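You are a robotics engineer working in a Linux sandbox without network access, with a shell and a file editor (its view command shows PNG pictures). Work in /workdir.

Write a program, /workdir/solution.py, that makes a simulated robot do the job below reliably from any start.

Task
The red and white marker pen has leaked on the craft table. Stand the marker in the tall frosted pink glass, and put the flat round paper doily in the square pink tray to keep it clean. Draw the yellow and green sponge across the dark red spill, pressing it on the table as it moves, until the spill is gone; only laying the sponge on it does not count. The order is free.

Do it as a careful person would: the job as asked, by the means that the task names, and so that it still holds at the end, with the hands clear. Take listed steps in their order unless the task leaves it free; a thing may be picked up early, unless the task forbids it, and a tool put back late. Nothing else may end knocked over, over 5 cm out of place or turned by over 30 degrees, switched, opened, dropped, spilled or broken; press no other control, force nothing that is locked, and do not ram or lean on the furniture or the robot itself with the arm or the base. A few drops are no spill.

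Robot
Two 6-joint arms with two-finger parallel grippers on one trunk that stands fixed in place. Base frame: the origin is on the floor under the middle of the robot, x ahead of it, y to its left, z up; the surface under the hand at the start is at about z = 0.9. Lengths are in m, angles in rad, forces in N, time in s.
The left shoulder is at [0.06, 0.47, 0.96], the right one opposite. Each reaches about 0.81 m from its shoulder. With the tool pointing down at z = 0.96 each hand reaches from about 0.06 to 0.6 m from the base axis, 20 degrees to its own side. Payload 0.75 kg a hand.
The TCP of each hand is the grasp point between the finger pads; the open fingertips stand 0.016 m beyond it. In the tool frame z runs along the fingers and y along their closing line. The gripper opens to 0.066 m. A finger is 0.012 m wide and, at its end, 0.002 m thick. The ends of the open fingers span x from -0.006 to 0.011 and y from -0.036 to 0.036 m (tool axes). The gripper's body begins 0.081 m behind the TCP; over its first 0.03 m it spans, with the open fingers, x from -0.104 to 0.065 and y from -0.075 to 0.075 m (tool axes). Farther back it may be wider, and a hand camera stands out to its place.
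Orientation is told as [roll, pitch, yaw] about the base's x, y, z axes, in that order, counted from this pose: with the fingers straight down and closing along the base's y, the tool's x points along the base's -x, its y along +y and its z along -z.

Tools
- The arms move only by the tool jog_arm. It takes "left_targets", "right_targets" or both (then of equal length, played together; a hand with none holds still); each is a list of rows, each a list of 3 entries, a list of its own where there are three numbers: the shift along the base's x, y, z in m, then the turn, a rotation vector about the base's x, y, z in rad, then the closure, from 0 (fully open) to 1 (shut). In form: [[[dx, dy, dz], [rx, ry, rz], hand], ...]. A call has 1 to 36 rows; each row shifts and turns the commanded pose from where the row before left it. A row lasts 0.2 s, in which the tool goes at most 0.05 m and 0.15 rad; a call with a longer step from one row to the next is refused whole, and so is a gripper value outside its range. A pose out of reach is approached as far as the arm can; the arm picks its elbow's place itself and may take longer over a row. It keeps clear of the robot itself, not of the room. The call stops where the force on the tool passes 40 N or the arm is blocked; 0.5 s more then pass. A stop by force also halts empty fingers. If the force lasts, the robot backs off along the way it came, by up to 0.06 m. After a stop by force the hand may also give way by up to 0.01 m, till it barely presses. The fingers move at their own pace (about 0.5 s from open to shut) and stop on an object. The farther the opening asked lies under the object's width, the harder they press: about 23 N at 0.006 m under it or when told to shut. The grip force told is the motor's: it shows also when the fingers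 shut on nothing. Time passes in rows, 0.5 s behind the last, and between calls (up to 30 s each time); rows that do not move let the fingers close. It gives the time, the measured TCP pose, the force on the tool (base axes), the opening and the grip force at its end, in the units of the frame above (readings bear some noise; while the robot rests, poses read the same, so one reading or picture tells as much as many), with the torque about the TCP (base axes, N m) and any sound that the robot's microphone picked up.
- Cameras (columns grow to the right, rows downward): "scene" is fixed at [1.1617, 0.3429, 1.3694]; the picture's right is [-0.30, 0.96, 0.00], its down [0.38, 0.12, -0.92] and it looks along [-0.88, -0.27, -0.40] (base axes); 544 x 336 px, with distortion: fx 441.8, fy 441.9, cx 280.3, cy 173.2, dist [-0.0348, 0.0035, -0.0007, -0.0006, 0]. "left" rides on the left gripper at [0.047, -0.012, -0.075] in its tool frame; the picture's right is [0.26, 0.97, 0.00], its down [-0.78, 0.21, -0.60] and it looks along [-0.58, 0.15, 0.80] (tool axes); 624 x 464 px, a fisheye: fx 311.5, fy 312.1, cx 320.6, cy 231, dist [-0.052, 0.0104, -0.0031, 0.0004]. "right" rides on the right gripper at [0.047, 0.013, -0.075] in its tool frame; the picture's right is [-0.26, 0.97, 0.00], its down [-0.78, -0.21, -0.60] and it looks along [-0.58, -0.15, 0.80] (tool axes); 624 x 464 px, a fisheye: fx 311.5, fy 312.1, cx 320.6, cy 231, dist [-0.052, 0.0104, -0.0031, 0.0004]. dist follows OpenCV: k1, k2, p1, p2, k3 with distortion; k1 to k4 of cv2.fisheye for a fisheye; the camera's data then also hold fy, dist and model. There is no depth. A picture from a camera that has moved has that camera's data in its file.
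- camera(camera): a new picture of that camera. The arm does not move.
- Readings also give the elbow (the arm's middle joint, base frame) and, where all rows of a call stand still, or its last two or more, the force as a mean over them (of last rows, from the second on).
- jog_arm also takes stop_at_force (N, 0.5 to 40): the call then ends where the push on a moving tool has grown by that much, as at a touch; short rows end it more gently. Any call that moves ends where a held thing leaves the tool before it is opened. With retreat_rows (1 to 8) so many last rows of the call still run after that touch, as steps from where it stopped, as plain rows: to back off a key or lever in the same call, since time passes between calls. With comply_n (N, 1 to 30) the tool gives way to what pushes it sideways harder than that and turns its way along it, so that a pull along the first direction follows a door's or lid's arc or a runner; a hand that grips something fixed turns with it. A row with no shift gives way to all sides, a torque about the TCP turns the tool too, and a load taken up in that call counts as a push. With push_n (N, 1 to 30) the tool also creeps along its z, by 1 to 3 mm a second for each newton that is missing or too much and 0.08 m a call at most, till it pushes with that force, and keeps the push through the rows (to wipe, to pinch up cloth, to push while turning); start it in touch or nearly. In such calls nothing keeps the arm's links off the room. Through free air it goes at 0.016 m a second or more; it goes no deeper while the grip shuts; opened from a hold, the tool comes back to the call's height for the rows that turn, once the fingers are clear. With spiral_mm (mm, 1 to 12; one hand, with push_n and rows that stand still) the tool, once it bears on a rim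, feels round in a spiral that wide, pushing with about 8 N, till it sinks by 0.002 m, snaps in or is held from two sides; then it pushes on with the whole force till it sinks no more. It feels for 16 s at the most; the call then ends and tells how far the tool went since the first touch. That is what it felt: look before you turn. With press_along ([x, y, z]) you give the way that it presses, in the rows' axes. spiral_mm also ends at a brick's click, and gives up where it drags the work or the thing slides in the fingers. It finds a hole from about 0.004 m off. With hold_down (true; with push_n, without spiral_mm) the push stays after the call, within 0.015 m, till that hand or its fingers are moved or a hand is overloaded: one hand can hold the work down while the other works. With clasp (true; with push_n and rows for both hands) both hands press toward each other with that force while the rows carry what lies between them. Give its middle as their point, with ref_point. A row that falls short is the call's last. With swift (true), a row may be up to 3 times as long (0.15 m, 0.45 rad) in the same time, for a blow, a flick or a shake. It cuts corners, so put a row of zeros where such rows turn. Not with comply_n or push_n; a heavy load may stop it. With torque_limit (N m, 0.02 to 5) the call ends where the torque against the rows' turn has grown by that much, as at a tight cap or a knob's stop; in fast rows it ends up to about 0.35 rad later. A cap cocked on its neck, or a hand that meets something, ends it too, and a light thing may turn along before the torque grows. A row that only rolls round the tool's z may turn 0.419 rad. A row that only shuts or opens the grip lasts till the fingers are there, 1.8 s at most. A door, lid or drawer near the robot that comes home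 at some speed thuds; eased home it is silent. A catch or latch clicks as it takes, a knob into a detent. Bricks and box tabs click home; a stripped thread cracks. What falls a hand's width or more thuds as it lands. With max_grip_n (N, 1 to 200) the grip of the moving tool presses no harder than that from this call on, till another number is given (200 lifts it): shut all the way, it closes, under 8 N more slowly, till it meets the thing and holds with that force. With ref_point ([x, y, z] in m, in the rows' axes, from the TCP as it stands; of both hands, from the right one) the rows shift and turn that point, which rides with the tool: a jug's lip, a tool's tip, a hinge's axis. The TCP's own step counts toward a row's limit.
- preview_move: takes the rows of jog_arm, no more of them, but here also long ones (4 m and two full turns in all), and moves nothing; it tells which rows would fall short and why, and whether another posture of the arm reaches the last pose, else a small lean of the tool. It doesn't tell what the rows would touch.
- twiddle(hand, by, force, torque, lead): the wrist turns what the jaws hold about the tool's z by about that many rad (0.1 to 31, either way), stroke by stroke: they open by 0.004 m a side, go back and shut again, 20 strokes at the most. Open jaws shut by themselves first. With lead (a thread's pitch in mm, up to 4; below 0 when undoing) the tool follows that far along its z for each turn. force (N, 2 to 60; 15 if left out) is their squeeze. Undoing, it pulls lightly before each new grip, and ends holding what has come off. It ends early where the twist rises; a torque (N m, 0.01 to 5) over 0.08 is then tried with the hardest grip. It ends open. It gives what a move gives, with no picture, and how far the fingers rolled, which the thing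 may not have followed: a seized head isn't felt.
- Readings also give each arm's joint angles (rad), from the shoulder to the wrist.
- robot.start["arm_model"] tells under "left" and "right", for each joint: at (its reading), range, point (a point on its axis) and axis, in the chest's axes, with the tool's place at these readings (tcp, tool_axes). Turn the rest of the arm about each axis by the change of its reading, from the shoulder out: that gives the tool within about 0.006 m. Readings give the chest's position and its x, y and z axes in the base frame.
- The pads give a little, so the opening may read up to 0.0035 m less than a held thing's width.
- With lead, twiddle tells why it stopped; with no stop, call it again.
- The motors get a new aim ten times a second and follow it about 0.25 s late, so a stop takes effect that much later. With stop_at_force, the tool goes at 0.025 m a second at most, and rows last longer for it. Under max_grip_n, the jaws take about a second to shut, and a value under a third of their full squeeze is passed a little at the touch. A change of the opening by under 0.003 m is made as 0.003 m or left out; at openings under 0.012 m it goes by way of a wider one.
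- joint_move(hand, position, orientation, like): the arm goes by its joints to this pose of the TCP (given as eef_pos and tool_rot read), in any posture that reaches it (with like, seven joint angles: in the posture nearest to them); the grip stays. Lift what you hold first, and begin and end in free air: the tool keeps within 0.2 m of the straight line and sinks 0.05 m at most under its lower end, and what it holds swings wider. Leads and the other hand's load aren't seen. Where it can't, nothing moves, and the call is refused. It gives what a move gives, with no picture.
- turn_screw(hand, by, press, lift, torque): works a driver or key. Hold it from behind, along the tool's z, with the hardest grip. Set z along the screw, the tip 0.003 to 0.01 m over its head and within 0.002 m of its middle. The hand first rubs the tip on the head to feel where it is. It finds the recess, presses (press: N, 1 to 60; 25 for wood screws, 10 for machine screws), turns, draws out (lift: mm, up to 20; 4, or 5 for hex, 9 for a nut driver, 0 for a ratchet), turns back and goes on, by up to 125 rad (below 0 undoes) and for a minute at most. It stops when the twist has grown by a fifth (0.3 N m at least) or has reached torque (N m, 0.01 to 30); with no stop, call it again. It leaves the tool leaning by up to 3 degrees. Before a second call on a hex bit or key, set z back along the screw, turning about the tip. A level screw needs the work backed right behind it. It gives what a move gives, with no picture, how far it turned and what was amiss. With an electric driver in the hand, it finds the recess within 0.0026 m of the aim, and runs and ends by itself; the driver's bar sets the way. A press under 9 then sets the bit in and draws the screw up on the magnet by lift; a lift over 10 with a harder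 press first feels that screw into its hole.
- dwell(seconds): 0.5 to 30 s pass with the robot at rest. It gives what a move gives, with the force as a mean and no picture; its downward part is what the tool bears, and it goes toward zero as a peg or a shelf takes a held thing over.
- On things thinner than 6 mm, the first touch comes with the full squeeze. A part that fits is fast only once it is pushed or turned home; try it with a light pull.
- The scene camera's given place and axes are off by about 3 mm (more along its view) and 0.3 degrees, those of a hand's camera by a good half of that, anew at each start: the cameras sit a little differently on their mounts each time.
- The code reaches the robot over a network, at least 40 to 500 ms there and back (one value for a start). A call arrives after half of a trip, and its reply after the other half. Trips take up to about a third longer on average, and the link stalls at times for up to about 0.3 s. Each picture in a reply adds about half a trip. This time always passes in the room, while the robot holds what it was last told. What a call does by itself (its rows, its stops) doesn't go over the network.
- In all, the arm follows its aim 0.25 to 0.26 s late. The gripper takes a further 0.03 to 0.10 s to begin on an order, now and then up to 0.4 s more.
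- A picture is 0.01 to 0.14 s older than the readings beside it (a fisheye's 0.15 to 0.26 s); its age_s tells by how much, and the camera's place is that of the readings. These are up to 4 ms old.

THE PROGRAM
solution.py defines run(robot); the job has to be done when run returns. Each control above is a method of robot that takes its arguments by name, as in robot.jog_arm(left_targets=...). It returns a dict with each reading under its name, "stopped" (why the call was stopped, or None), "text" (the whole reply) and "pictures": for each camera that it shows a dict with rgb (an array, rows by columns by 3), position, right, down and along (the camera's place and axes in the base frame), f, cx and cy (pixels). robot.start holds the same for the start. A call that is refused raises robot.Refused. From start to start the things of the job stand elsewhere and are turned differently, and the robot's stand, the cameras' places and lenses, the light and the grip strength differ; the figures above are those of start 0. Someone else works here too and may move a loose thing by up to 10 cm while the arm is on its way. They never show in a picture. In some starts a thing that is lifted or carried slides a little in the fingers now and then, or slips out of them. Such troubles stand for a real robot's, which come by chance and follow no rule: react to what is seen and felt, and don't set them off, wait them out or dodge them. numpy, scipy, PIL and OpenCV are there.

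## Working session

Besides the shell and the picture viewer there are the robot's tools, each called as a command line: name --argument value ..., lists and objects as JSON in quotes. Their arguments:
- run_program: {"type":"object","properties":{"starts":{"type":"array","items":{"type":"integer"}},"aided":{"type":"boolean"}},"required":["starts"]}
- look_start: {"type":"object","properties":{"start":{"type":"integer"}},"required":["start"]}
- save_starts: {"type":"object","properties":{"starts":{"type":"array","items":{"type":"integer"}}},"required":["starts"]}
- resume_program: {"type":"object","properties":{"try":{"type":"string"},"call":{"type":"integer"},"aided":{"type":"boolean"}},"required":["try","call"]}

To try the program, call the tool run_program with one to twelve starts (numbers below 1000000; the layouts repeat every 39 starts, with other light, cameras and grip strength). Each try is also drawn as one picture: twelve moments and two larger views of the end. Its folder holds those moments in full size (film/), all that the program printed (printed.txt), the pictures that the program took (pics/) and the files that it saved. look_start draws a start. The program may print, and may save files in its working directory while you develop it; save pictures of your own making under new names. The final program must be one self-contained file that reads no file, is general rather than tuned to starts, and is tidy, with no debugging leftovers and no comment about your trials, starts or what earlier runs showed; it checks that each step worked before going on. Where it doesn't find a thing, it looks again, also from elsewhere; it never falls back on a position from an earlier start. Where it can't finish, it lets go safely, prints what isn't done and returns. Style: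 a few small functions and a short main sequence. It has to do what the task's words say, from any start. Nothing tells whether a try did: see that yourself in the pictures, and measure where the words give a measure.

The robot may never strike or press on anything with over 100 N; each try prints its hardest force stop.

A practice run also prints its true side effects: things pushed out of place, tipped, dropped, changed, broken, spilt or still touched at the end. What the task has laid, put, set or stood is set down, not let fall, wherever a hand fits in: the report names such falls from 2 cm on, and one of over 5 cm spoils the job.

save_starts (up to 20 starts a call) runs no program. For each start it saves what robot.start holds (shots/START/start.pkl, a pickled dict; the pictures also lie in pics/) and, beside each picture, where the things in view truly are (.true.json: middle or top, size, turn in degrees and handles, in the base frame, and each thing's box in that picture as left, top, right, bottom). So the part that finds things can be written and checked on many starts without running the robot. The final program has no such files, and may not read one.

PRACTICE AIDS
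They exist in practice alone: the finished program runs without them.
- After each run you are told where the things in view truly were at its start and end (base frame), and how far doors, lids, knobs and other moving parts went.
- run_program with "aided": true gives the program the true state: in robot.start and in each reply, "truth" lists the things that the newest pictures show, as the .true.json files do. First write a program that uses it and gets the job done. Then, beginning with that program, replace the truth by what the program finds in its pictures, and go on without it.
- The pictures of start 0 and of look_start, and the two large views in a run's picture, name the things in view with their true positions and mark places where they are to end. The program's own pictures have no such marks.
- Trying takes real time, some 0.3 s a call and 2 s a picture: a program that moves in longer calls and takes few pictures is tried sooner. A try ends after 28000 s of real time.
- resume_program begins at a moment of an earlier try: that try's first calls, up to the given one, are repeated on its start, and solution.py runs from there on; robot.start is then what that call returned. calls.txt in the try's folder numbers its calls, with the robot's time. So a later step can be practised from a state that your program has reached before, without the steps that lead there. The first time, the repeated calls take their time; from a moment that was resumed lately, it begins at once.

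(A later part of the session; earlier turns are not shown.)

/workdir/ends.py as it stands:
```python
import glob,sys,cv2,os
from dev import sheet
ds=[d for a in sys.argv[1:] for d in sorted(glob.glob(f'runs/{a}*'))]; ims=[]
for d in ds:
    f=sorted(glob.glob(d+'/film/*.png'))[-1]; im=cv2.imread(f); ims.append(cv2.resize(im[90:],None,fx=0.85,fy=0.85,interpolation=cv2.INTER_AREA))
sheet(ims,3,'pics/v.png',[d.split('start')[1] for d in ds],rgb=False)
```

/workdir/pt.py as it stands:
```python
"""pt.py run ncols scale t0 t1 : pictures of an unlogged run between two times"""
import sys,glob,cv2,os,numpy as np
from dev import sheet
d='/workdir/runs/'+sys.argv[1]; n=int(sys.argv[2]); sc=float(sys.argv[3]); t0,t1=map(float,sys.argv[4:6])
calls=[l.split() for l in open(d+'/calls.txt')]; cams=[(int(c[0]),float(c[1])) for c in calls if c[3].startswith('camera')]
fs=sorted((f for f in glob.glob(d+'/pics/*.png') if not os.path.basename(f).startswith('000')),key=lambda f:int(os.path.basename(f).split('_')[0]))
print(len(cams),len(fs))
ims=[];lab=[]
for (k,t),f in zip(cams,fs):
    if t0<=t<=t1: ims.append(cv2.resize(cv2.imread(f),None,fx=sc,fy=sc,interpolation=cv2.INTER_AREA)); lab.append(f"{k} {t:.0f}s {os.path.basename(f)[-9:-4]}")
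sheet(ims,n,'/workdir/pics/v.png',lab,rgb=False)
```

run_program --starts '[427,817,856,814,815,818,783,788,429,800,801,802]' --aided true

```text
start 427: the program ran to its end; ended at 591 s after 394 calls; force stops 0; side effects: none; picture: runs/068_start427/film.png
truly, at the start (base frame, m): marker pen middle [0.322, -0.267, 0.909], turned -24.0 degrees; pink tumbler top [0.283, -0.372, 0.909], turned -27.0 degrees; flat paper doily middle [0.38, 0.05, 0.9], its own corners [[0.429, 0.119, 0.9], [0.311, 0.099, 0.9], [0.331, -0.019, 0.902], [0.45, 0.001, 0.9]], 100% lying open; doily tray middle [0.379, 0.35, 0.911], turned -79.0 degrees; sponge middle [0.31, -0.053, 0.916]; frosted glass middle [0.283, -0.372, 0.958], turned -27.0 degrees; hanging ribbon middle [0.582, -0.457, 0.921], its own corners [[0.481, -0.392, 0.9], [0.504, -0.362, 0.9], [0.532, -0.497, 0.9], [0.496, -0.488, 0.9]], 54% lying open
truly, at the end (base frame, m): marker pen middle [0.281, -0.371, 0.976], turned -39.0 degrees; pink tumbler top [0.283, -0.372, 0.909], turned -27.0 degrees; flat paper doily middle [0.387, 0.357, 0.905], its own corners [[0.45, 0.414, 0.904], [0.33, 0.42, 0.908], [0.325, 0.3, 0.91], [0.444, 0.294, 0.904]], 100% lying open; doily tray middle [0.379, 0.35, 0.911], turned -79.0 degrees; sponge middle [0.304, 0.274, 0.936]; frosted glass middle [0.283, -0.372, 0.958], turned -27.0 degrees; hanging ribbon middle [0.582, -0.457, 0.921], its own corners [[0.481, -0.392, 0.9], [0.504, -0.362, 0.9], [0.532, -0.497, 0.9], [0.496, -0.488, 0.9]], 54% lying open
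The doily clings to the sponge: the two are moved together, and the sponge stays on the tray's rim

start 817: the program ran to its end; ended at 775 s after 434 calls; force stops 0; side effects: none; picture: runs/068_start817/film.png
truly, at the start (base frame, m): marker pen middle [0.322, -0.267, 0.909], turned -24.0 degrees; pink tumbler top [0.283, -0.372, 0.909], turned -28.0 degrees; flat paper doily middle [0.38, 0.05, 0.9], its own corners [[0.429, 0.119, 0.9], [0.311, 0.099, 0.9], [0.331, -0.02, 0.902], [0.45, 0.001, 0.9]], 100% lying open; doily tray middle [0.379, 0.35, 0.911], turned -79.0 degrees; sponge middle [0.31, -0.053, 0.916]; frosted glass middle [0.283, -0.372, 0.958], turned -28.0 degrees; hanging ribbon middle [0.582, -0.457, 0.921], its own corners [[0.48, -0.392, 0.9], [0.504, -0.362, 0.9], [0.532, -0.497, 0.9], [0.495, -0.488, 0.9]], 54% lying open
truly, at the end (base frame, m): marker pen middle [0.28, -0.374, 0.976], turned -38.0 degrees; pink tumbler top [0.283, -0.372, 0.909], turned -28.0 degrees; flat paper doily middle [0.389, 0.356, 0.905], its own corners [[0.452, 0.413, 0.904], [0.332, 0.419, 0.907], [0.327, 0.299, 0.91], [0.446, 0.293, 0.904]], 100% lying open; doily tray middle [0.379, 0.35, 0.911], turned -79.0 degrees; sponge middle [0.305, 0.273, 0.936]; frosted glass middle [0.283, -0.372, 0.958], turned -28.0 degrees; hanging ribbon middle [0.582, -0.457, 0.921], its own corners [[0.48, -0.392, 0.9], [0.504, -0.362, 0.9], [0.532, -0.497, 0.9], [0.495, -0.488, 0.9]], 54% lying open
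The doily clings to the sponge: the two are moved together, and the sponge stays on the tray's rim

start 856: the program ran to its end; ended at 613 s after 392 calls; force stops 0; side effects: none; picture: runs/068_start856/film.png
truly, at the start (base frame, m): marker pen middle [0.322, -0.267, 0.909], turned -24.0 degrees; pink tumbler top [0.283, -0.372, 0.909], turned -27.0 degrees; flat paper doily middle [0.38, 0.05, 0.9], its own corners [[0.429, 0.119, 0.9], [0.311, 0.099, 0.9], [0.331, -0.019, 0.902], [0.45, 0.001, 0.9]], 100% lying open; doily tray middle [0.379, 0.35, 0.911], turned -79.0 degrees; sponge middle [0.31, -0.053, 0.916]; frosted glass middle [0.283, -0.372, 0.958], turned -27.0 degrees; hanging ribbon middle [0.582, -0.457, 0.921], its own corners [[0.481, -0.392, 0.9], [0.504, -0.362, 0.9], [0.532, -0.497, 0.9], [0.496, -0.488, 0.9]], 54% lying open
truly, at the end (base frame, m): marker pen middle [0.277, -0.373, 0.976], turned -34.0 degrees; pink tumbler top [0.283, -0.372, 0.909], turned -28.0 degrees; flat paper doily middle [0.388, 0.356, 0.905], its own corners [[0.451, 0.413, 0.904], [0.331, 0.419, 0.907], [0.326, 0.299, 0.91], [0.445, 0.293, 0.904]], 100% lying open; doily tray middle [0.379, 0.35, 0.911], turned -79.0 degrees; sponge middle [0.305, 0.273, 0.936]; frosted glass middle [0.283, -0.372, 0.958], turned -28.0 degrees; hanging ribbon middle [0.582, -0.457, 0.921], its own corners [[0.481, -0.392, 0.9], [0.504, -0.362, 0.9], [0.532, -0.497, 0.9], [0.496, -0.488, 0.9]], 54% lying open
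The doily clings to the sponge: the two are moved together, and the sponge stays on the tray's rim

start 814: the program ran to its end; ended at 602 s after 461 calls; force stops 0; side effects: none; picture: runs/068_start814/film.png
truly, at the start (base frame, m): marker pen middle [0.394, -0.342, 0.909], turned 31.0 degrees; pink tumbler top [0.485, -0.51, 0.909], turned -46.0 degrees; flat paper doily middle [0.43, 0.0, 0.9], its own corners [[0.479, 0.069, 0.9], [0.361, 0.049, 0.9], [0.381, -0.07, 0.902], [0.5, -0.049, 0.9]], 100% lying open; doily tray middle [0.54, 0.19, 0.911], turned -92.0 degrees; sponge middle [0.34, -0.059, 0.916]; frosted glass middle [0.485, -0.51, 0.958], turned -46.0 degrees
truly, at the end (base frame, m): marker pen middle [0.479, -0.506, 0.976], turned -81.0 degrees; pink tumbler top [0.485, -0.51, 0.909], turned -46.0 degrees; flat paper doily middle [0.549, 0.193, 0.905], its own corners [[0.603, 0.259, 0.904], [0.484, 0.246, 0.907], [0.497, 0.128, 0.913], [0.615, 0.139, 0.904]], 100% lying open; doily tray middle [0.54, 0.19, 0.911], turned -92.0 degrees; sponge middle [0.463, 0.142, 0.937]; frosted glass middle [0.485, -0.51, 0.958], turned -46.0 degrees
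The doily clings to the sponge: the two are moved together, and the sponge stays on the tray's rim

start 815: the program ran to its end; ended at 874 s after 478 calls; force stops 0; side effects: none; picture: runs/068_start815/film.png
truly, at the start (base frame, m): marker pen middle [0.423, -0.233, 0.909], turned -161.0 degrees; pink tumbler top [0.309, -0.39, 0.909], turned 31.0 degrees; flat paper doily middle [0.38, 0.05, 0.9], its own corners [[0.429, 0.119, 0.9], [0.311, 0.099, 0.9], [0.331, -0.02, 0.9], [0.45, 0.001, 0.9]], 100% lying open; doily tray middle [0.382, 0.235, 0.911], turned 142.0 degrees; sponge middle [0.281, -0.027, 0.916]; frosted glass middle [0.309, -0.39, 0.958], turned 31.0 degrees; hanging ribbon middle [0.582, -0.457, 0.921], its own corners [[0.481, -0.392, 0.9], [0.504, -0.362, 0.9], [0.532, -0.497, 0.9], [0.496, -0.488, 0.9]], 54% lying open
truly, at the end (base frame, m): marker pen middle [0.307, -0.393, 0.976], turned -39.0 degrees; pink tumbler top [0.309, -0.39, 0.909], turned 31.0 degrees; flat paper doily middle [0.388, 0.232, 0.904], its own corners [[0.465, 0.267, 0.904], [0.353, 0.31, 0.906], [0.31, 0.198, 0.907], [0.422, 0.155, 0.904]], 100% lying open; doily tray middle [0.382, 0.234, 0.911], turned 141.0 degrees; sponge middle [0.276, 0.219, 0.941]; frosted glass middle [0.309, -0.39, 0.958], turned 31.0 degrees; hanging ribbon middle [0.582, -0.457, 0.921], its own corners [[0.481, -0.392, 0.9], [0.504, -0.362, 0.9], [0.532, -0.497, 0.9], [0.496, -0.488, 0.9]], 54% lying open
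The doily clings to the sponge: the two are moved together, and the sponge stays on the tray's rim

start 818: the program ran to its end; ended at 621 s after 405 calls; force stops 0; side effects: none; picture: runs/068_start818/film.png
truly, at the start (base frame, m): marker pen middle [0.433, -0.238, 0.909], turned 143.0 degrees; pink tumbler top [0.546, -0.304, 0.909], turned -143.0 degrees; flat paper doily middle [0.43, 0.05, 0.9], its own corners [[0.479, 0.119, 0.9], [0.361, 0.099, 0.9], [0.381, -0.02, 0.901], [0.5, 0.001, 0.9]], 100% lying open; doily tray middle [0.492, 0.306, 0.911], turned -129.0 degrees; sponge middle [0.323, -0.006, 0.916]; frosted glass middle [0.546, -0.304, 0.958], turned -143.0 degrees; hanging ribbon middle [0.632, -0.457, 0.921], its own corners [[0.531, -0.392, 0.9], [0.554, -0.362, 0.9], [0.582, -0.497, 0.9], [0.546, -0.488, 0.9]], 54% lying open
truly, at the end (base frame, m): marker pen middle [0.541, -0.307, 0.976], turned -50.0 degrees; pink tumbler top [0.546, -0.304, 0.909], turned -143.0 degrees; flat paper doily middle [0.494, 0.301, 0.905], its own corners [[0.568, 0.344, 0.904], [0.451, 0.375, 0.906], [0.421, 0.259, 0.907], [0.537, 0.228, 0.904]], 100% lying open; doily tray middle [0.492, 0.308, 0.911], turned -130.0 degrees; sponge middle [0.386, 0.295, 0.939]; frosted glass middle [0.546, -0.304, 0.958], turned -143.0 degrees
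The doily clings to the sponge: the two are moved together, and the sponge stays on the tray's rim

start 783: the program ran to its end; ended at 788 s after 498 calls; force stops 0; side effects: none; picture: runs/068_start783/film.png
truly, at the start (base frame, m): marker pen middle [0.342, -0.314, 0.909], turned -150.0 degrees; pink tumbler top [0.427, -0.43, 0.909], turned 78.0 degrees; flat paper doily middle [0.38, -0.001, 0.9], its own corners [[0.428, 0.069, 0.9], [0.31, 0.048, 0.9], [0.331, -0.07, 0.904], [0.449, -0.049, 0.9]], 100% lying open; doily tray middle [0.424, 0.119, 0.911], turned -145.0 degrees; sponge middle [0.337, -0.089, 0.917]; frosted glass middle [0.427, -0.43, 0.958], turned 78.0 degrees; hanging ribbon middle [0.582, -0.507, 0.921], its own corners [[0.48, -0.442, 0.9], [0.504, -0.412, 0.9], [0.532, -0.547, 0.9], [0.495, -0.538, 0.9]], 54% lying open
truly, at the end (base frame, m): marker pen middle [0.42, -0.433, 0.976], turned -67.0 degrees; pink tumbler top [0.427, -0.43, 0.909], turned 78.0 degrees; flat paper doily middle [0.432, 0.122, 0.906], its own corners [[0.513, 0.098, 0.904], [0.456, 0.203, 0.905], [0.354, 0.145, 0.92], [0.408, 0.04, 0.906]], 100% lying open; doily tray middle [0.423, 0.122, 0.911], turned -144.0 degrees; sponge middle [0.342, 0.133, 0.935]; frosted glass middle [0.427, -0.43, 0.958], turned 78.0 degrees; hanging ribbon middle [0.582, -0.507, 0.921], its own corners [[0.48, -0.442, 0.9], [0.504, -0.412, 0.9], [0.532, -0.547, 0.9], [0.495, -0.538, 0.9]], 54% lying open
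The doily clings to the sponge: the two are moved together, and the sponge stays on the tray's rim

start 788: the program ran to its end; ended at 650 s after 461 calls; force stops 0; side effects: none; picture: runs/068_start788/film.png
truly, at the start (base frame, m): marker pen middle [0.442, -0.29, 0.909], turned -137.0 degrees; pink tumbler top [0.326, -0.346, 0.909], turned 173.0 degrees; flat paper doily middle [0.43, 0.05, 0.9], its own corners [[0.479, 0.119, 0.9], [0.36, 0.099, 0.9], [0.381, -0.02, 0.902], [0.5, 0.001, 0.9]], 100% lying open; doily tray middle [0.483, 0.241, 0.911], turned 61.0 degrees; sponge middle [0.348, -0.031, 0.916]; frosted glass middle [0.326, -0.346, 0.958], turned 173.0 degrees; hanging ribbon middle [0.632, -0.457, 0.921], its own corners [[0.53, -0.392, 0.9], [0.554, -0.362, 0.9], [0.582, -0.497, 0.9], [0.545, -0.488, 0.9]], 54% lying open
truly, at the end (base frame, m): marker pen middle [0.325, -0.348, 0.976], turned -28.0 degrees; pink tumbler top [0.326, -0.346, 0.909], turned 173.0 degrees; flat paper doily middle [0.492, 0.241, 0.905], its own corners [[0.569, 0.278, 0.904], [0.456, 0.318, 0.905], [0.417, 0.205, 0.913], [0.529, 0.164, 0.904]], 100% lying open; doily tray middle [0.483, 0.241, 0.911], turned 61.0 degrees; sponge middle [0.391, 0.215, 0.94]; frosted glass middle [0.326, -0.346, 0.958], turned 173.0 degrees
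The doily clings to the sponge: the two are moved together, and the sponge stays on the tray's rim

start 429: the program ran to its end; ended at 580 s after 372 calls; force stops 0; side effects: none; picture: runs/068_start429/film.png
truly, at the start (base frame, m): marker pen middle [0.539, -0.223, 0.909], turned -1.0 degrees; pink tumbler top [0.32, -0.364, 0.909], turned -69.0 degrees; flat paper doily middle [0.43, 0.049, 0.9], its own corners [[0.479, 0.118, 0.9], [0.36, 0.098, 0.9], [0.38, -0.02, 0.9], [0.499, 0.0, 0.9]], 100% lying open; doily tray middle [0.484, 0.179, 0.911], turned 75.0 degrees; sponge middle [0.337, -0.153, 0.916]; frosted glass middle [0.32, -0.364, 0.958], turned -69.0 degrees; hanging ribbon middle [0.632, -0.457, 0.921], its own corners [[0.53, -0.392, 0.9], [0.554, -0.362, 0.9], [0.582, -0.497, 0.9], [0.545, -0.488, 0.9]], 54% lying open; doily wreath middle [0.756, -0.592, 0.958], turned 180.0 degrees
truly, at the end (base frame, m): marker pen middle [0.317, -0.369, 0.976], turned -33.0 degrees; pink tumbler top [0.32, -0.364, 0.909], turned -69.0 degrees; flat paper doily middle [0.469, 0.172, 0.904], its own corners [[0.484, 0.256, 0.904], [0.386, 0.187, 0.904], [0.454, 0.088, 0.904], [0.553, 0.157, 0.904]], 100% lying open; doily tray middle [0.471, 0.175, 0.911], turned 77.0 degrees; sponge middle [0.342, -0.154, 0.916]; frosted glass middle [0.32, -0.364, 0.958], turned -69.0 degrees; hanging ribbon middle [0.632, -0.457, 0.921], its own corners [[0.53, -0.392, 0.9], [0.554, -0.362, 0.9], [0.582, -0.497, 0.9], [0.545, -0.488, 0.9]], 54% lying open

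start 800: the program ran to its end; ended at 561 s after 443 calls; force stops 0; side effects: none; picture: runs/068_start800/film.png
truly, at the start (base frame, m): marker pen middle [0.347, -0.327, 0.909], turned -160.0 degrees; pink tumbler top [0.349, -0.431, 0.909], turned -85.0 degrees; flat paper doily middle [0.38, -0.001, 0.9], its own corners [[0.429, 0.069, 0.9], [0.31, 0.048, 0.9], [0.331, -0.07, 0.9], [0.449, -0.05, 0.9]], 100% lying open; doily tray middle [0.372, 0.114, 0.911], turned 53.0 degrees; sponge middle [0.275, -0.206, 0.916]; frosted glass middle [0.349, -0.431, 0.958], turned -85.0 degrees; hanging ribbon middle [0.582, -0.507, 0.921], its own corners [[0.48, -0.442, 0.9], [0.504, -0.412, 0.9], [0.532, -0.547, 0.9], [0.495, -0.538, 0.9]], 54% lying open
truly, at the end (base frame, m): marker pen middle [0.348, -0.427, 0.976], turned -58.0 degrees; pink tumbler top [0.349, -0.431, 0.909], turned -85.0 degrees; flat paper doily middle [0.371, 0.109, 0.904], its own corners [[0.403, 0.187, 0.904], [0.293, 0.141, 0.904], [0.339, 0.03, 0.904], [0.45, 0.077, 0.904]], 100% lying open; doily tray middle [0.373, 0.111, 0.911], turned 53.0 degrees; sponge middle [0.279, -0.206, 0.916]; frosted glass middle [0.349, -0.431, 0.958], turned -85.0 degrees; hanging ribbon middle [0.582, -0.507, 0.921], its own corners [[0.48, -0.442, 0.9], [0.504, -0.412, 0.9], [0.532, -0.547, 0.9], [0.495, -0.538, 0.9]], 54% lying open
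Could not stand the marker in the glass: the right arm stopped in row 1 (right hand): the held thing left the tool; the commanded pose is now the measured one
Could not stand the marker in the glass: the right arm stopped in row 4 (right hand): the held thing left the tool; the commanded pose is now the measured one

start 801: the program ran to its end; ended at 643 s after 413 calls; force stops 0; side effects: none; picture: runs/068_start801/film.png
truly, at the start (base frame, m): marker pen middle [0.302, -0.25, 0.909], turned 151.0 degrees; pink tumbler top [0.418, -0.267, 0.909], turned 66.0 degrees; flat paper doily middle [0.38, 0.099, 0.9], its own corners [[0.428, 0.169, 0.9], [0.31, 0.148, 0.9], [0.332, 0.03, 0.9], [0.45, 0.051, 0.9]], 100% lying open; doily tray middle [0.355, 0.183, 0.911], turned 15.0 degrees; sponge middle [0.271, -0.085, 0.916]; frosted glass middle [0.418, -0.267, 0.958], turned 66.0 degrees; hanging ribbon middle [0.582, -0.407, 0.921], its own corners [[0.48, -0.342, 0.9], [0.504, -0.312, 0.9], [0.532, -0.447, 0.9], [0.495, -0.438, 0.9]], 54% lying open
truly, at the end (base frame, m): marker pen middle [0.416, -0.27, 0.976], turned -41.0 degrees; pink tumbler top [0.418, -0.267, 0.909], turned 66.0 degrees; flat paper doily middle [0.351, 0.18, 0.905], its own corners [[0.382, 0.259, 0.904], [0.272, 0.21, 0.906], [0.321, 0.1, 0.904], [0.43, 0.149, 0.904]], 100% lying open; doily tray middle [0.354, 0.182, 0.911], turned 15.0 degrees; sponge middle [0.273, -0.086, 0.916]; frosted glass middle [0.418, -0.267, 0.958], turned 66.0 degrees; hanging ribbon middle [0.582, -0.407, 0.921], its own corners [[0.48, -0.342, 0.9], [0.504, -0.312, 0.9], [0.532, -0.447, 0.9], [0.495, -0.438, 0.9]], 54% lying open

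start 802: the program ran to its end; ended at 405 s after 307 calls; force stops 0; side effects: none; picture: runs/068_start802/film.png
truly, at the start (base frame, m): marker pen middle [0.5, -0.227, 0.909], turned 42.0 degrees; pink tumbler top [0.39, -0.337, 0.909], turned -123.0 degrees; flat paper doily middle [0.43, 0.05, 0.9], its own corners [[0.479, 0.119, 0.9], [0.36, 0.099, 0.9], [0.381, -0.02, 0.9], [0.5, 0.001, 0.9]], 100% lying open; doily tray middle [0.395, 0.335, 0.911], turned -8.0 degrees; sponge middle [0.303, -0.229, 0.916]; frosted glass middle [0.39, -0.337, 0.958], turned -123.0 degrees; hanging ribbon middle [0.632, -0.457, 0.921], its own corners [[0.53, -0.392, 0.9], [0.554, -0.362, 0.9], [0.582, -0.497, 0.9], [0.545, -0.488, 0.9]], 54% lying open
truly, at the end (base frame, m): marker pen middle [0.391, -0.342, 0.976], turned 56.0 degrees; pink tumbler top [0.39, -0.337, 0.909], turned -123.0 degrees; flat paper doily middle [0.394, 0.329, 0.904], its own corners [[0.391, 0.414, 0.904], [0.309, 0.326, 0.906], [0.397, 0.244, 0.904], [0.479, 0.332, 0.904]], 100% lying open; doily tray middle [0.395, 0.335, 0.911], turned -8.0 degrees; sponge middle [0.317, -0.223, 0.916]; frosted glass middle [0.39, -0.337, 0.958], turned -123.0 degrees
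```

```bash
cd /workdir; ./final.sh; cp solution.py final_v4.py; cp -r src src_v11; md5sum solution.py; grep -n "#" solution.py | grep -v "# ----" | cut -c1-150
```

```text
1329 lines
big match 27
big pen_in_hand 26
346d86ad01acfa296b62c6024dfa24b9  solution.py
11:TABLE, PLATFORM = 0.9, 0.833  # heights of the table and of the board that bears the arms
89:        self.errors = np.zeros(12)  # six joint zeros, then the camera's shift and turn on its mount
91:        self.held, self.source = None, None  # the name of the thing in the hand, and the pose it was taken at
92:        self.load = []  # balls (x, y, z, radius) in the tool's axes that fill that thing
132:        step = min(step, max(0.035 * bend, 0.003))  # a stretched arm feels its friction more
217:        free |= cv2.erode((self.rgb[..., 0] > 160).astype(np.uint8), np.ones((7, 7)))  # the fingers are dark
324:            "bare": np.maximum(wood, 0.5 * ramp(smooth.min(axis=2), 220, 240)),  # glare tells neither way
364:# What each thing looks like: (kind of surface, height over the table, weight, points in its own axes).
474:# A pose for the hand, the offset that it comes from, and how well it suits.
501:        self.things, self.homes = {}, {}  # where the things are, and where they were when first touched
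503:        self.may_cling = True  # until the doily and the sponge have been seen apart
504:        self.doily_lifted = False  # from then on it may lie on the tray rather than under it
505:        self.spill = self.ink = None  # the points that were stained at first, and those still to be wiped
625:        false_alarm = np.inf  # the fit of a close look that seemed poor though the thing had not been moved
665:OPENINGS = {"marker": 0.045, "tray": 0.035}  # before and after the grip
736:PEN_HALF, PEN_GRIP = 0.0675, 0.054  # from the pen's middle to its ends, and to where it is gripped
739:# A held pen in the tool's axes: its free end, and the way from the fingers to that end.
757:    # Marks along the side that faces the camera and past its end, then one on the gripped end and one beside it.
764:    shares["rosy"] = cv2.morphologyEx(shares["rosy"], cv2.MORPH_CLOSE, np.ones((1, 15)))  # across streaks of glare
854:FINGER_GAP = 0.026  # between the fingertips that press on the sponge
855:LAG = 0.01  # how far a drawing hand trails its command, and would spring on as it lifts
856:RUB = 0.04  # how far the sponge is to travel over each bit of ink
975:                         for doily in train(table, home)[1:])  # a doily that clings is kept behind the sponge
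1019:INSIDE_EDGE = 0.042  # how far from the table's edge the doily's middle is to lie for the pinch
1231:    for depth in (0.008, 0.008, 0.008, 0.006, 0.005, 0.004):  # if it comes no farther, a shallower pinch will do
1233:        if clear_of(doily.place, table.things["tray"], 0):  # else it has just been seen, across a wall
1280:    for back in (0.025, 0.06):  # out and down: a finger that rose would take the sponge along
```

run_program --starts '[436,437,438,439,440,441,442,443,444,445,446,447]'

```text
start 436: the program ran to its end; ended at 358 s after 248 calls; force stops 0; side effects: none; picture: runs/069_start436/film.png
truly, at the start (base frame, m): marker pen middle [0.504, -0.275, 0.909], turned 93.0 degrees; pink tumbler top [0.36, -0.433, 0.909], turned 105.0 degrees; flat paper doily middle [0.38, 0.05, 0.9], its own corners [[0.429, 0.12, 0.9], [0.31, 0.099, 0.9], [0.331, -0.02, 0.9], [0.45, 0.001, 0.9]], 100% lying open; doily tray middle [0.438, 0.305, 0.911], turned -45.0 degrees; sponge middle [0.348, -0.174, 0.916]; frosted glass middle [0.36, -0.433, 0.958], turned 105.0 degrees; hanging ribbon middle [0.582, -0.457, 0.921], its own corners [[0.481, -0.392, 0.9], [0.504, -0.362, 0.9], [0.532, -0.497, 0.9], [0.496, -0.488, 0.9]], 54% lying open
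truly, at the end (base frame, m): marker pen middle [0.356, -0.434, 0.976], turned -78.0 degrees; pink tumbler top [0.36, -0.433, 0.909], turned 105.0 degrees; flat paper doily middle [0.431, 0.298, 0.904], its own corners [[0.429, 0.383, 0.904], [0.346, 0.297, 0.904], [0.432, 0.213, 0.904], [0.516, 0.299, 0.904]], 100% lying open; doily tray middle [0.432, 0.301, 0.911], turned -46.0 degrees; sponge middle [0.346, -0.171, 0.916]; frosted glass middle [0.36, -0.433, 0.958], turned 105.0 degrees; hanging ribbon middle [0.582, -0.457, 0.921], its own corners [[0.481, -0.392, 0.9], [0.504, -0.362, 0.9], [0.532, -0.497, 0.9], [0.496, -0.488, 0.9]], 54% lying open

start 437: the program ran to its end; ended at 617 s after 405 calls; force stops 0; side effects: none; picture: runs/069_start437/film.png
truly, at the start (base frame, m): marker pen middle [0.442, -0.29, 0.909], turned -137.0 degrees; pink tumbler top [0.326, -0.346, 0.909], turned 173.0 degrees; flat paper doily middle [0.43, 0.05, 0.9], its own corners [[0.479, 0.12, 0.9], [0.36, 0.099, 0.9], [0.382, -0.02, 0.902], [0.5, 0.001, 0.9]], 100% lying open; doily tray middle [0.483, 0.241, 0.911], turned 61.0 degrees; sponge middle [0.348, -0.031, 0.916]; frosted glass middle [0.326, -0.346, 0.958], turned 173.0 degrees
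truly, at the end (base frame, m): marker pen middle [0.321, -0.349, 0.976], turned -36.0 degrees; pink tumbler top [0.326, -0.346, 0.909], turned 173.0 degrees; flat paper doily middle [0.491, 0.241, 0.905], its own corners [[0.566, 0.28, 0.904], [0.451, 0.316, 0.905], [0.417, 0.202, 0.914], [0.529, 0.165, 0.904]], 100% lying open; doily tray middle [0.483, 0.241, 0.911], turned 61.0 degrees; sponge middle [0.39, 0.213, 0.94]; frosted glass middle [0.326, -0.346, 0.958], turned 173.0 degrees
The doily clings to the sponge: the two are moved together, and the sponge stays on the tray's rim

start 438: the program ran to its end; ended at 379 s after 265 calls; force stops 0; side effects: none; picture: runs/069_start438/film.png
truly, at the start (base frame, m): marker pen middle [0.478, -0.18, 0.909], turned -162.0 degrees; pink tumbler top [0.364, -0.368, 0.909], turned -55.0 degrees; flat paper doily middle [0.38, 0.1, 0.9], its own corners [[0.429, 0.169, 0.9], [0.31, 0.149, 0.9], [0.331, 0.03, 0.9], [0.45, 0.051, 0.9]], 100% lying open; doily tray middle [0.417, 0.385, 0.911], turned 67.0 degrees; sponge middle [0.336, -0.179, 0.916]; frosted glass middle [0.364, -0.368, 0.958], turned -55.0 degrees; hanging ribbon middle [0.582, -0.407, 0.921], its own corners [[0.48, -0.342, 0.9], [0.504, -0.312, 0.9], [0.532, -0.447, 0.9], [0.495, -0.438, 0.9]], 54% lying open
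truly, at the end (base frame, m): marker pen middle [0.359, -0.372, 0.976], turned -40.0 degrees; pink tumbler top [0.364, -0.368, 0.909], turned -55.0 degrees; flat paper doily middle [0.416, 0.38, 0.904], its own corners [[0.4, 0.463, 0.904], [0.333, 0.364, 0.904], [0.433, 0.297, 0.904], [0.5, 0.397, 0.904]], 100% lying open; doily tray middle [0.417, 0.385, 0.911], turned 67.0 degrees; sponge middle [0.334, -0.175, 0.916]; frosted glass middle [0.364, -0.368, 0.958], turned -55.0 degrees; hanging ribbon middle [0.582, -0.407, 0.921], its own corners [[0.48, -0.342, 0.9], [0.504, -0.312, 0.9], [0.532, -0.447, 0.9], [0.495, -0.438, 0.9]], 54% lying open

start 439: the program ran to its end; ended at 432 s after 333 calls; force stops 0; side effects: none; picture: runs/069_start439/film.png
truly, at the start (base frame, m): marker pen middle [0.385, -0.239, 0.909], turned 170.0 degrees; pink tumbler top [0.436, -0.428, 0.909], turned 110.0 degrees; flat paper doily middle [0.38, 0.1, 0.9], its own corners [[0.429, 0.169, 0.9], [0.31, 0.149, 0.9], [0.331, 0.03, 0.9], [0.45, 0.051, 0.9]], 100% lying open; doily tray middle [0.475, 0.279, 0.911], turned -139.0 degrees; sponge middle [0.301, -0.075, 0.916]; frosted glass middle [0.436, -0.428, 0.958], turned 110.0 degrees; hanging ribbon middle [0.582, -0.407, 0.921], its own corners [[0.48, -0.342, 0.9], [0.504, -0.312, 0.9], [0.532, -0.447, 0.9], [0.495, -0.438, 0.9]], 54% lying open
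truly, at the end (base frame, m): marker pen middle [0.433, -0.426, 0.976], turned -72.0 degrees; pink tumbler top [0.436, -0.428, 0.909], turned 110.0 degrees; flat paper doily middle [0.482, 0.265, 0.904], its own corners [[0.48, 0.349, 0.904], [0.397, 0.262, 0.904], [0.484, 0.18, 0.904], [0.567, 0.267, 0.904]], 100% lying open; doily tray middle [0.483, 0.268, 0.911], turned -141.0 degrees; sponge middle [0.304, -0.074, 0.916]; frosted glass middle [0.436, -0.428, 0.958], turned 110.0 degrees; hanging ribbon middle [0.582, -0.407, 0.921], its own corners [[0.48, -0.342, 0.9], [0.504, -0.312, 0.9], [0.532, -0.447, 0.9], [0.495, -0.438, 0.9]], 54% lying open

start 440: the program ran to its end; ended at 561 s after 353 calls; force stops 0; side effects: none; picture: runs/069_start440/film.png
truly, at the start (base frame, m): marker pen middle [0.331, -0.023, 0.909], turned 177.0 degrees; pink tumbler top [0.375, -0.216, 0.909], turned 150.0 degrees; flat paper doily middle [0.38, 0.299, 0.9], its own corners [[0.428, 0.369, 0.9], [0.31, 0.348, 0.9], [0.331, 0.229, 0.9], [0.449, 0.251, 0.9]], 100% lying open; doily tray middle [0.486, 0.439, 0.911], turned 42.0 degrees; sponge middle [0.325, 0.089, 0.916]; frosted glass middle [0.375, -0.216, 0.958], turned 150.0 degrees; hanging ribbon middle [0.582, -0.207, 0.921], its own corners [[0.481, -0.142, 0.9], [0.504, -0.112, 0.9], [0.532, -0.247, 0.9], [0.496, -0.238, 0.9]], 54% lying open
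truly, at the end (base frame, m): marker pen middle [0.373, -0.216, 0.976], turned -57.0 degrees; pink tumbler top [0.375, -0.216, 0.909], turned 150.0 degrees; flat paper doily middle [0.481, 0.427, 0.904], its own corners [[0.469, 0.511, 0.904], [0.397, 0.415, 0.904], [0.494, 0.343, 0.904], [0.565, 0.44, 0.904]], 100% lying open; doily tray middle [0.482, 0.434, 0.911], turned 41.0 degrees; sponge middle [0.326, 0.089, 0.916]; frosted glass middle [0.375, -0.216, 0.958], turned 150.0 degrees

start 441: the program ran to its end; ended at 471 s after 360 calls; force stops 0; side effects: none; picture: runs/069_start441/film.png
truly, at the start (base frame, m): marker pen middle [0.344, -0.135, 0.909], turned -148.0 degrees; pink tumbler top [0.426, -0.305, 0.909], turned 67.0 degrees; flat paper doily middle [0.43, 0.05, 0.9], its own corners [[0.479, 0.119, 0.9], [0.36, 0.099, 0.9], [0.381, -0.02, 0.9], [0.5, 0.001, 0.9]], 100% lying open; doily tray middle [0.422, 0.36, 0.911], turned 74.0 degrees; sponge middle [0.317, -0.021, 0.916]; frosted glass middle [0.426, -0.305, 0.958], turned 67.0 degrees
truly, at the end (base frame, m): marker pen middle [0.421, -0.308, 0.976], turned -38.0 degrees; pink tumbler top [0.426, -0.305, 0.909], turned 67.0 degrees; flat paper doily middle [0.419, 0.356, 0.904], its own corners [[0.407, 0.44, 0.904], [0.335, 0.344, 0.905], [0.43, 0.271, 0.905], [0.503, 0.367, 0.904]], 100% lying open; doily tray middle [0.422, 0.36, 0.911], turned 74.0 degrees; sponge middle [0.323, -0.021, 0.916]; frosted glass middle [0.426, -0.305, 0.958], turned 67.0 degrees; hanging ribbon middle [0.632, -0.457, 0.921], its own corners [[0.53, -0.392, 0.9], [0.554, -0.362, 0.9], [0.582, -0.497, 0.9], [0.545, -0.488, 0.9]], 54% lying open

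start 442: the program ran to its end; ended at 505 s after 315 calls; force stops 0; side effects: none; picture: runs/069_start442/film.png
truly, at the start (base frame, m): marker pen middle [0.304, -0.221, 0.909], turned -88.0 degrees; pink tumbler top [0.452, -0.402, 0.909], turned -15.0 degrees; flat paper doily middle [0.43, 0.05, 0.9], its own corners [[0.479, 0.12, 0.9], [0.36, 0.099, 0.9], [0.381, -0.02, 0.9], [0.5, 0.001, 0.9]], 100% lying open; doily tray middle [0.438, 0.268, 0.911], turned -164.0 degrees; sponge middle [0.313, -0.079, 0.916]; frosted glass middle [0.452, -0.402, 0.958], turned -15.0 degrees; hanging ribbon middle [0.632, -0.457, 0.921], its own corners [[0.531, -0.392, 0.9], [0.554, -0.362, 0.9], [0.582, -0.497, 0.9], [0.546, -0.488, 0.9]], 54% lying open
truly, at the end (base frame, m): marker pen middle [0.445, -0.402, 0.976], turned -66.0 degrees; pink tumbler top [0.452, -0.402, 0.909], turned -15.0 degrees; flat paper doily middle [0.437, 0.263, 0.904], its own corners [[0.441, 0.348, 0.904], [0.352, 0.267, 0.904], [0.432, 0.178, 0.904], [0.522, 0.259, 0.904]], 100% lying open; doily tray middle [0.438, 0.268, 0.911], turned -164.0 degrees; sponge middle [0.315, -0.078, 0.916]; frosted glass middle [0.452, -0.402, 0.958], turned -15.0 degrees

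start 443: the program ran to its end; ended at 523 s after 325 calls; force stops 0; side effects: none; picture: runs/069_start443/film.png
truly, at the start (base frame, m): marker pen middle [0.471, -0.184, 0.909], turned 55.0 degrees; pink tumbler top [0.311, -0.403, 0.909], turned 78.0 degrees; flat paper doily middle [0.38, 0.1, 0.9], its own corners [[0.429, 0.17, 0.9], [0.31, 0.149, 0.9], [0.331, 0.03, 0.9], [0.45, 0.051, 0.9]], 100% lying open; doily tray middle [0.374, 0.317, 0.911], turned -60.0 degrees; sponge middle [0.268, -0.1, 0.916]; frosted glass middle [0.311, -0.403, 0.958], turned 78.0 degrees; hanging ribbon middle [0.582, -0.407, 0.921], its own corners [[0.481, -0.342, 0.9], [0.504, -0.312, 0.9], [0.532, -0.447, 0.9], [0.496, -0.438, 0.9]], 54% lying open
truly, at the end (base frame, m): marker pen middle [0.311, -0.402, 0.976], turned -48.0 degrees; pink tumbler top [0.311, -0.403, 0.909], turned 78.0 degrees; flat paper doily middle [0.381, 0.335, 0.904], its own corners [[0.379, 0.42, 0.904], [0.296, 0.334, 0.904], [0.382, 0.25, 0.904], [0.466, 0.336, 0.904]], 100% lying open; doily tray middle [0.381, 0.338, 0.911], turned -60.0 degrees; sponge middle [0.281, -0.102, 0.916]; frosted glass middle [0.311, -0.403, 0.958], turned 78.0 degrees; hanging ribbon middle [0.582, -0.407, 0.921], its own corners [[0.481, -0.342, 0.9], [0.504, -0.312, 0.9], [0.532, -0.447, 0.9], [0.496, -0.438, 0.9]], 54% lying open

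start 444: the program ran to its end; ended at 580 s after 399 calls; force stops 0; side effects: none; picture: runs/069_start444/film.png
truly, at the start (base frame, m): marker pen middle [0.422, -0.272, 0.909], turned 86.0 degrees; pink tumbler top [0.311, -0.332, 0.909], turned -175.0 degrees; flat paper doily middle [0.38, 0.1, 0.9], its own corners [[0.429, 0.169, 0.9], [0.31, 0.149, 0.9], [0.331, 0.03, 0.9], [0.45, 0.051, 0.9]], 100% lying open; doily tray middle [0.434, 0.305, 0.911], turned -166.0 degrees; sponge middle [0.334, -0.102, 0.916]; frosted glass middle [0.311, -0.332, 0.958], turned -175.0 degrees; hanging ribbon middle [0.582, -0.407, 0.921], its own corners [[0.48, -0.342, 0.9], [0.504, -0.312, 0.9], [0.532, -0.447, 0.9], [0.495, -0.438, 0.9]], 54% lying open
truly, at the end (base frame, m): marker pen middle [0.308, -0.333, 0.976], turned -34.0 degrees; pink tumbler top [0.311, -0.332, 0.909], turned -175.0 degrees; flat paper doily middle [0.442, 0.324, 0.904], its own corners [[0.434, 0.409, 0.904], [0.357, 0.317, 0.904], [0.449, 0.239, 0.904], [0.526, 0.331, 0.904]], 100% lying open; doily tray middle [0.442, 0.325, 0.911], turned -166.0 degrees; sponge middle [0.332, -0.099, 0.916]; frosted glass middle [0.311, -0.332, 0.958], turned -175.0 degrees; hanging ribbon middle [0.582, -0.407, 0.921], its own corners [[0.48, -0.342, 0.9], [0.504, -0.312, 0.9], [0.532, -0.447, 0.9], [0.495, -0.438, 0.9]], 54% lying open
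Could not stand the marker in the glass: the marker is no longer under the fingers

start 445: the program ran to its end; ended at 1026 s after 647 calls; force stops 0; side effects: none; picture: runs/069_start445/film.png
truly, at the start (base frame, m): marker pen middle [0.506, -0.305, 0.909], turned 162.0 degrees; pink tumbler top [0.489, -0.531, 0.909], turned -163.0 degrees; flat paper doily middle [0.429, 0.0, 0.9], its own corners [[0.478, 0.069, 0.9], [0.36, 0.049, 0.9], [0.38, -0.069, 0.9], [0.499, -0.049, 0.9]], 100% lying open; doily tray middle [0.529, 0.151, 0.911], turned 32.0 degrees; sponge middle [0.337, -0.183, 0.916]; frosted glass middle [0.489, -0.531, 0.958], turned -163.0 degrees; hanging ribbon middle [0.632, -0.507, 0.921], its own corners [[0.531, -0.442, 0.9], [0.554, -0.412, 0.9], [0.582, -0.547, 0.9], [0.546, -0.538, 0.9]], 54% lying open
truly, at the end (base frame, m): marker pen middle [0.486, -0.531, 0.976], turned -72.0 degrees; pink tumbler top [0.489, -0.531, 0.909], turned -163.0 degrees; flat paper doily middle [0.516, 0.137, 0.904], its own corners [[0.504, 0.221, 0.904], [0.432, 0.125, 0.906], [0.528, 0.053, 0.904], [0.6, 0.149, 0.904]], 100% lying open; doily tray middle [0.503, 0.138, 0.911], turned 31.0 degrees; sponge middle [0.342, -0.183, 0.916]; frosted glass middle [0.489, -0.531, 0.958], turned -163.0 degrees; hanging ribbon middle [0.632, -0.507, 0.921], its own corners [[0.531, -0.442, 0.9], [0.554, -0.412, 0.9], [0.582, -0.547, 0.9], [0.546, -0.538, 0.9]], 54% lying open
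Could not stand the marker in the glass: the marker does not hold still in the fingers
Could not stand the marker in the glass: the marker does not hold still in the fingers
Could not stand the marker in the glass: the marker does not hold still in the fingers
Could not stand the marker in the glass: the marker does not hold still in the fingers

start 446: the program ran to its end; ended at 384 s after 284 calls; force stops 0; side effects: none; picture: runs/069_start446/film.png
truly, at the start (base frame, m): marker pen middle [0.408, -0.319, 0.909], turned 143.0 degrees; pink tumbler top [0.298, -0.396, 0.909], turned 163.0 degrees; flat paper doily middle [0.38, 0.0, 0.9], its own corners [[0.429, 0.07, 0.9], [0.31, 0.049, 0.9], [0.331, -0.07, 0.9], [0.45, -0.049, 0.9]], 100% lying open; doily tray middle [0.509, 0.237, 0.911], turned 77.0 degrees; sponge middle [0.292, -0.164, 0.916]; frosted glass middle [0.298, -0.396, 0.958], turned 163.0 degrees; hanging ribbon middle [0.582, -0.507, 0.921], its own corners [[0.481, -0.442, 0.9], [0.504, -0.412, 0.9], [0.532, -0.547, 0.9], [0.496, -0.538, 0.9]], 54% lying open
truly, at the end (base frame, m): marker pen middle [0.294, -0.399, 0.976], turned -38.0 degrees; pink tumbler top [0.298, -0.396, 0.909], turned 163.0 degrees; flat paper doily middle [0.503, 0.235, 0.905], its own corners [[0.505, 0.32, 0.904], [0.418, 0.238, 0.905], [0.5, 0.151, 0.906], [0.588, 0.233, 0.904]], 100% lying open; doily tray middle [0.509, 0.237, 0.911], turned 77.0 degrees; sponge middle [0.295, -0.167, 0.916]; frosted glass middle [0.298, -0.396, 0.958], turned 163.0 degrees; hanging ribbon middle [0.582, -0.507, 0.921], its own corners [[0.481, -0.442, 0.9], [0.504, -0.412, 0.9], [0.532, -0.547, 0.9], [0.496, -0.538, 0.9]], 54%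 lying open

start 447: the program ran to its end; ended at 589 s after 398 calls; force stops 0; side effects: none; picture: runs/069_start447/film.png
truly, at the start (base frame, m): marker pen middle [0.441, -0.152, 0.909], turned -176.0 degrees; pink tumbler top [0.388, -0.348, 0.909], turned 26.0 degrees; flat paper doily middle [0.38, 0.099, 0.9], its own corners [[0.429, 0.168, 0.9], [0.311, 0.149, 0.9], [0.331, 0.03, 0.9], [0.449, 0.05, 0.9]], 100% lying open; doily tray middle [0.352, 0.207, 0.911], turned 124.0 degrees; sponge middle [0.314, -0.131, 0.916]; frosted glass middle [0.388, -0.348, 0.958], turned 26.0 degrees; hanging ribbon middle [0.582, -0.407, 0.921], its own corners [[0.481, -0.342, 0.9], [0.504, -0.312, 0.9], [0.532, -0.447, 0.9], [0.496, -0.438, 0.9]], 54% lying open
truly, at the end (base frame, m): marker pen middle [0.39, -0.35, 0.976], turned 19.0 degrees; pink tumbler top [0.388, -0.348, 0.909], turned 26.0 degrees; flat paper doily middle [0.35, 0.203, 0.904], its own corners [[0.376, 0.284, 0.904], [0.269, 0.228, 0.904], [0.325, 0.122, 0.904], [0.431, 0.177, 0.904]], 100% lying open; doily tray middle [0.352, 0.205, 0.911], turned 124.0 degrees; sponge middle [0.316, -0.125, 0.916]; frosted glass middle [0.388, -0.348, 0.958], turned 26.0 degrees; hanging ribbon middle [0.582, -0.407, 0.921], its own corners [[0.481, -0.342, 0.9], [0.504, -0.312, 0.9], [0.532, -0.447, 0.9], [0.496, -0.438, 0.9]], 54% lying open
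Could not stand the marker in the glass: the right arm stopped in row 4 (right hand): the held thing left the tool; the commanded pose is now the measured one
```

```bash
cd /workdir; python3 ends.py 069; cp pics/v.png pics/w.png; python3 pt.py 069_start445 5 0.42 140 620
```

```text
116 116
```

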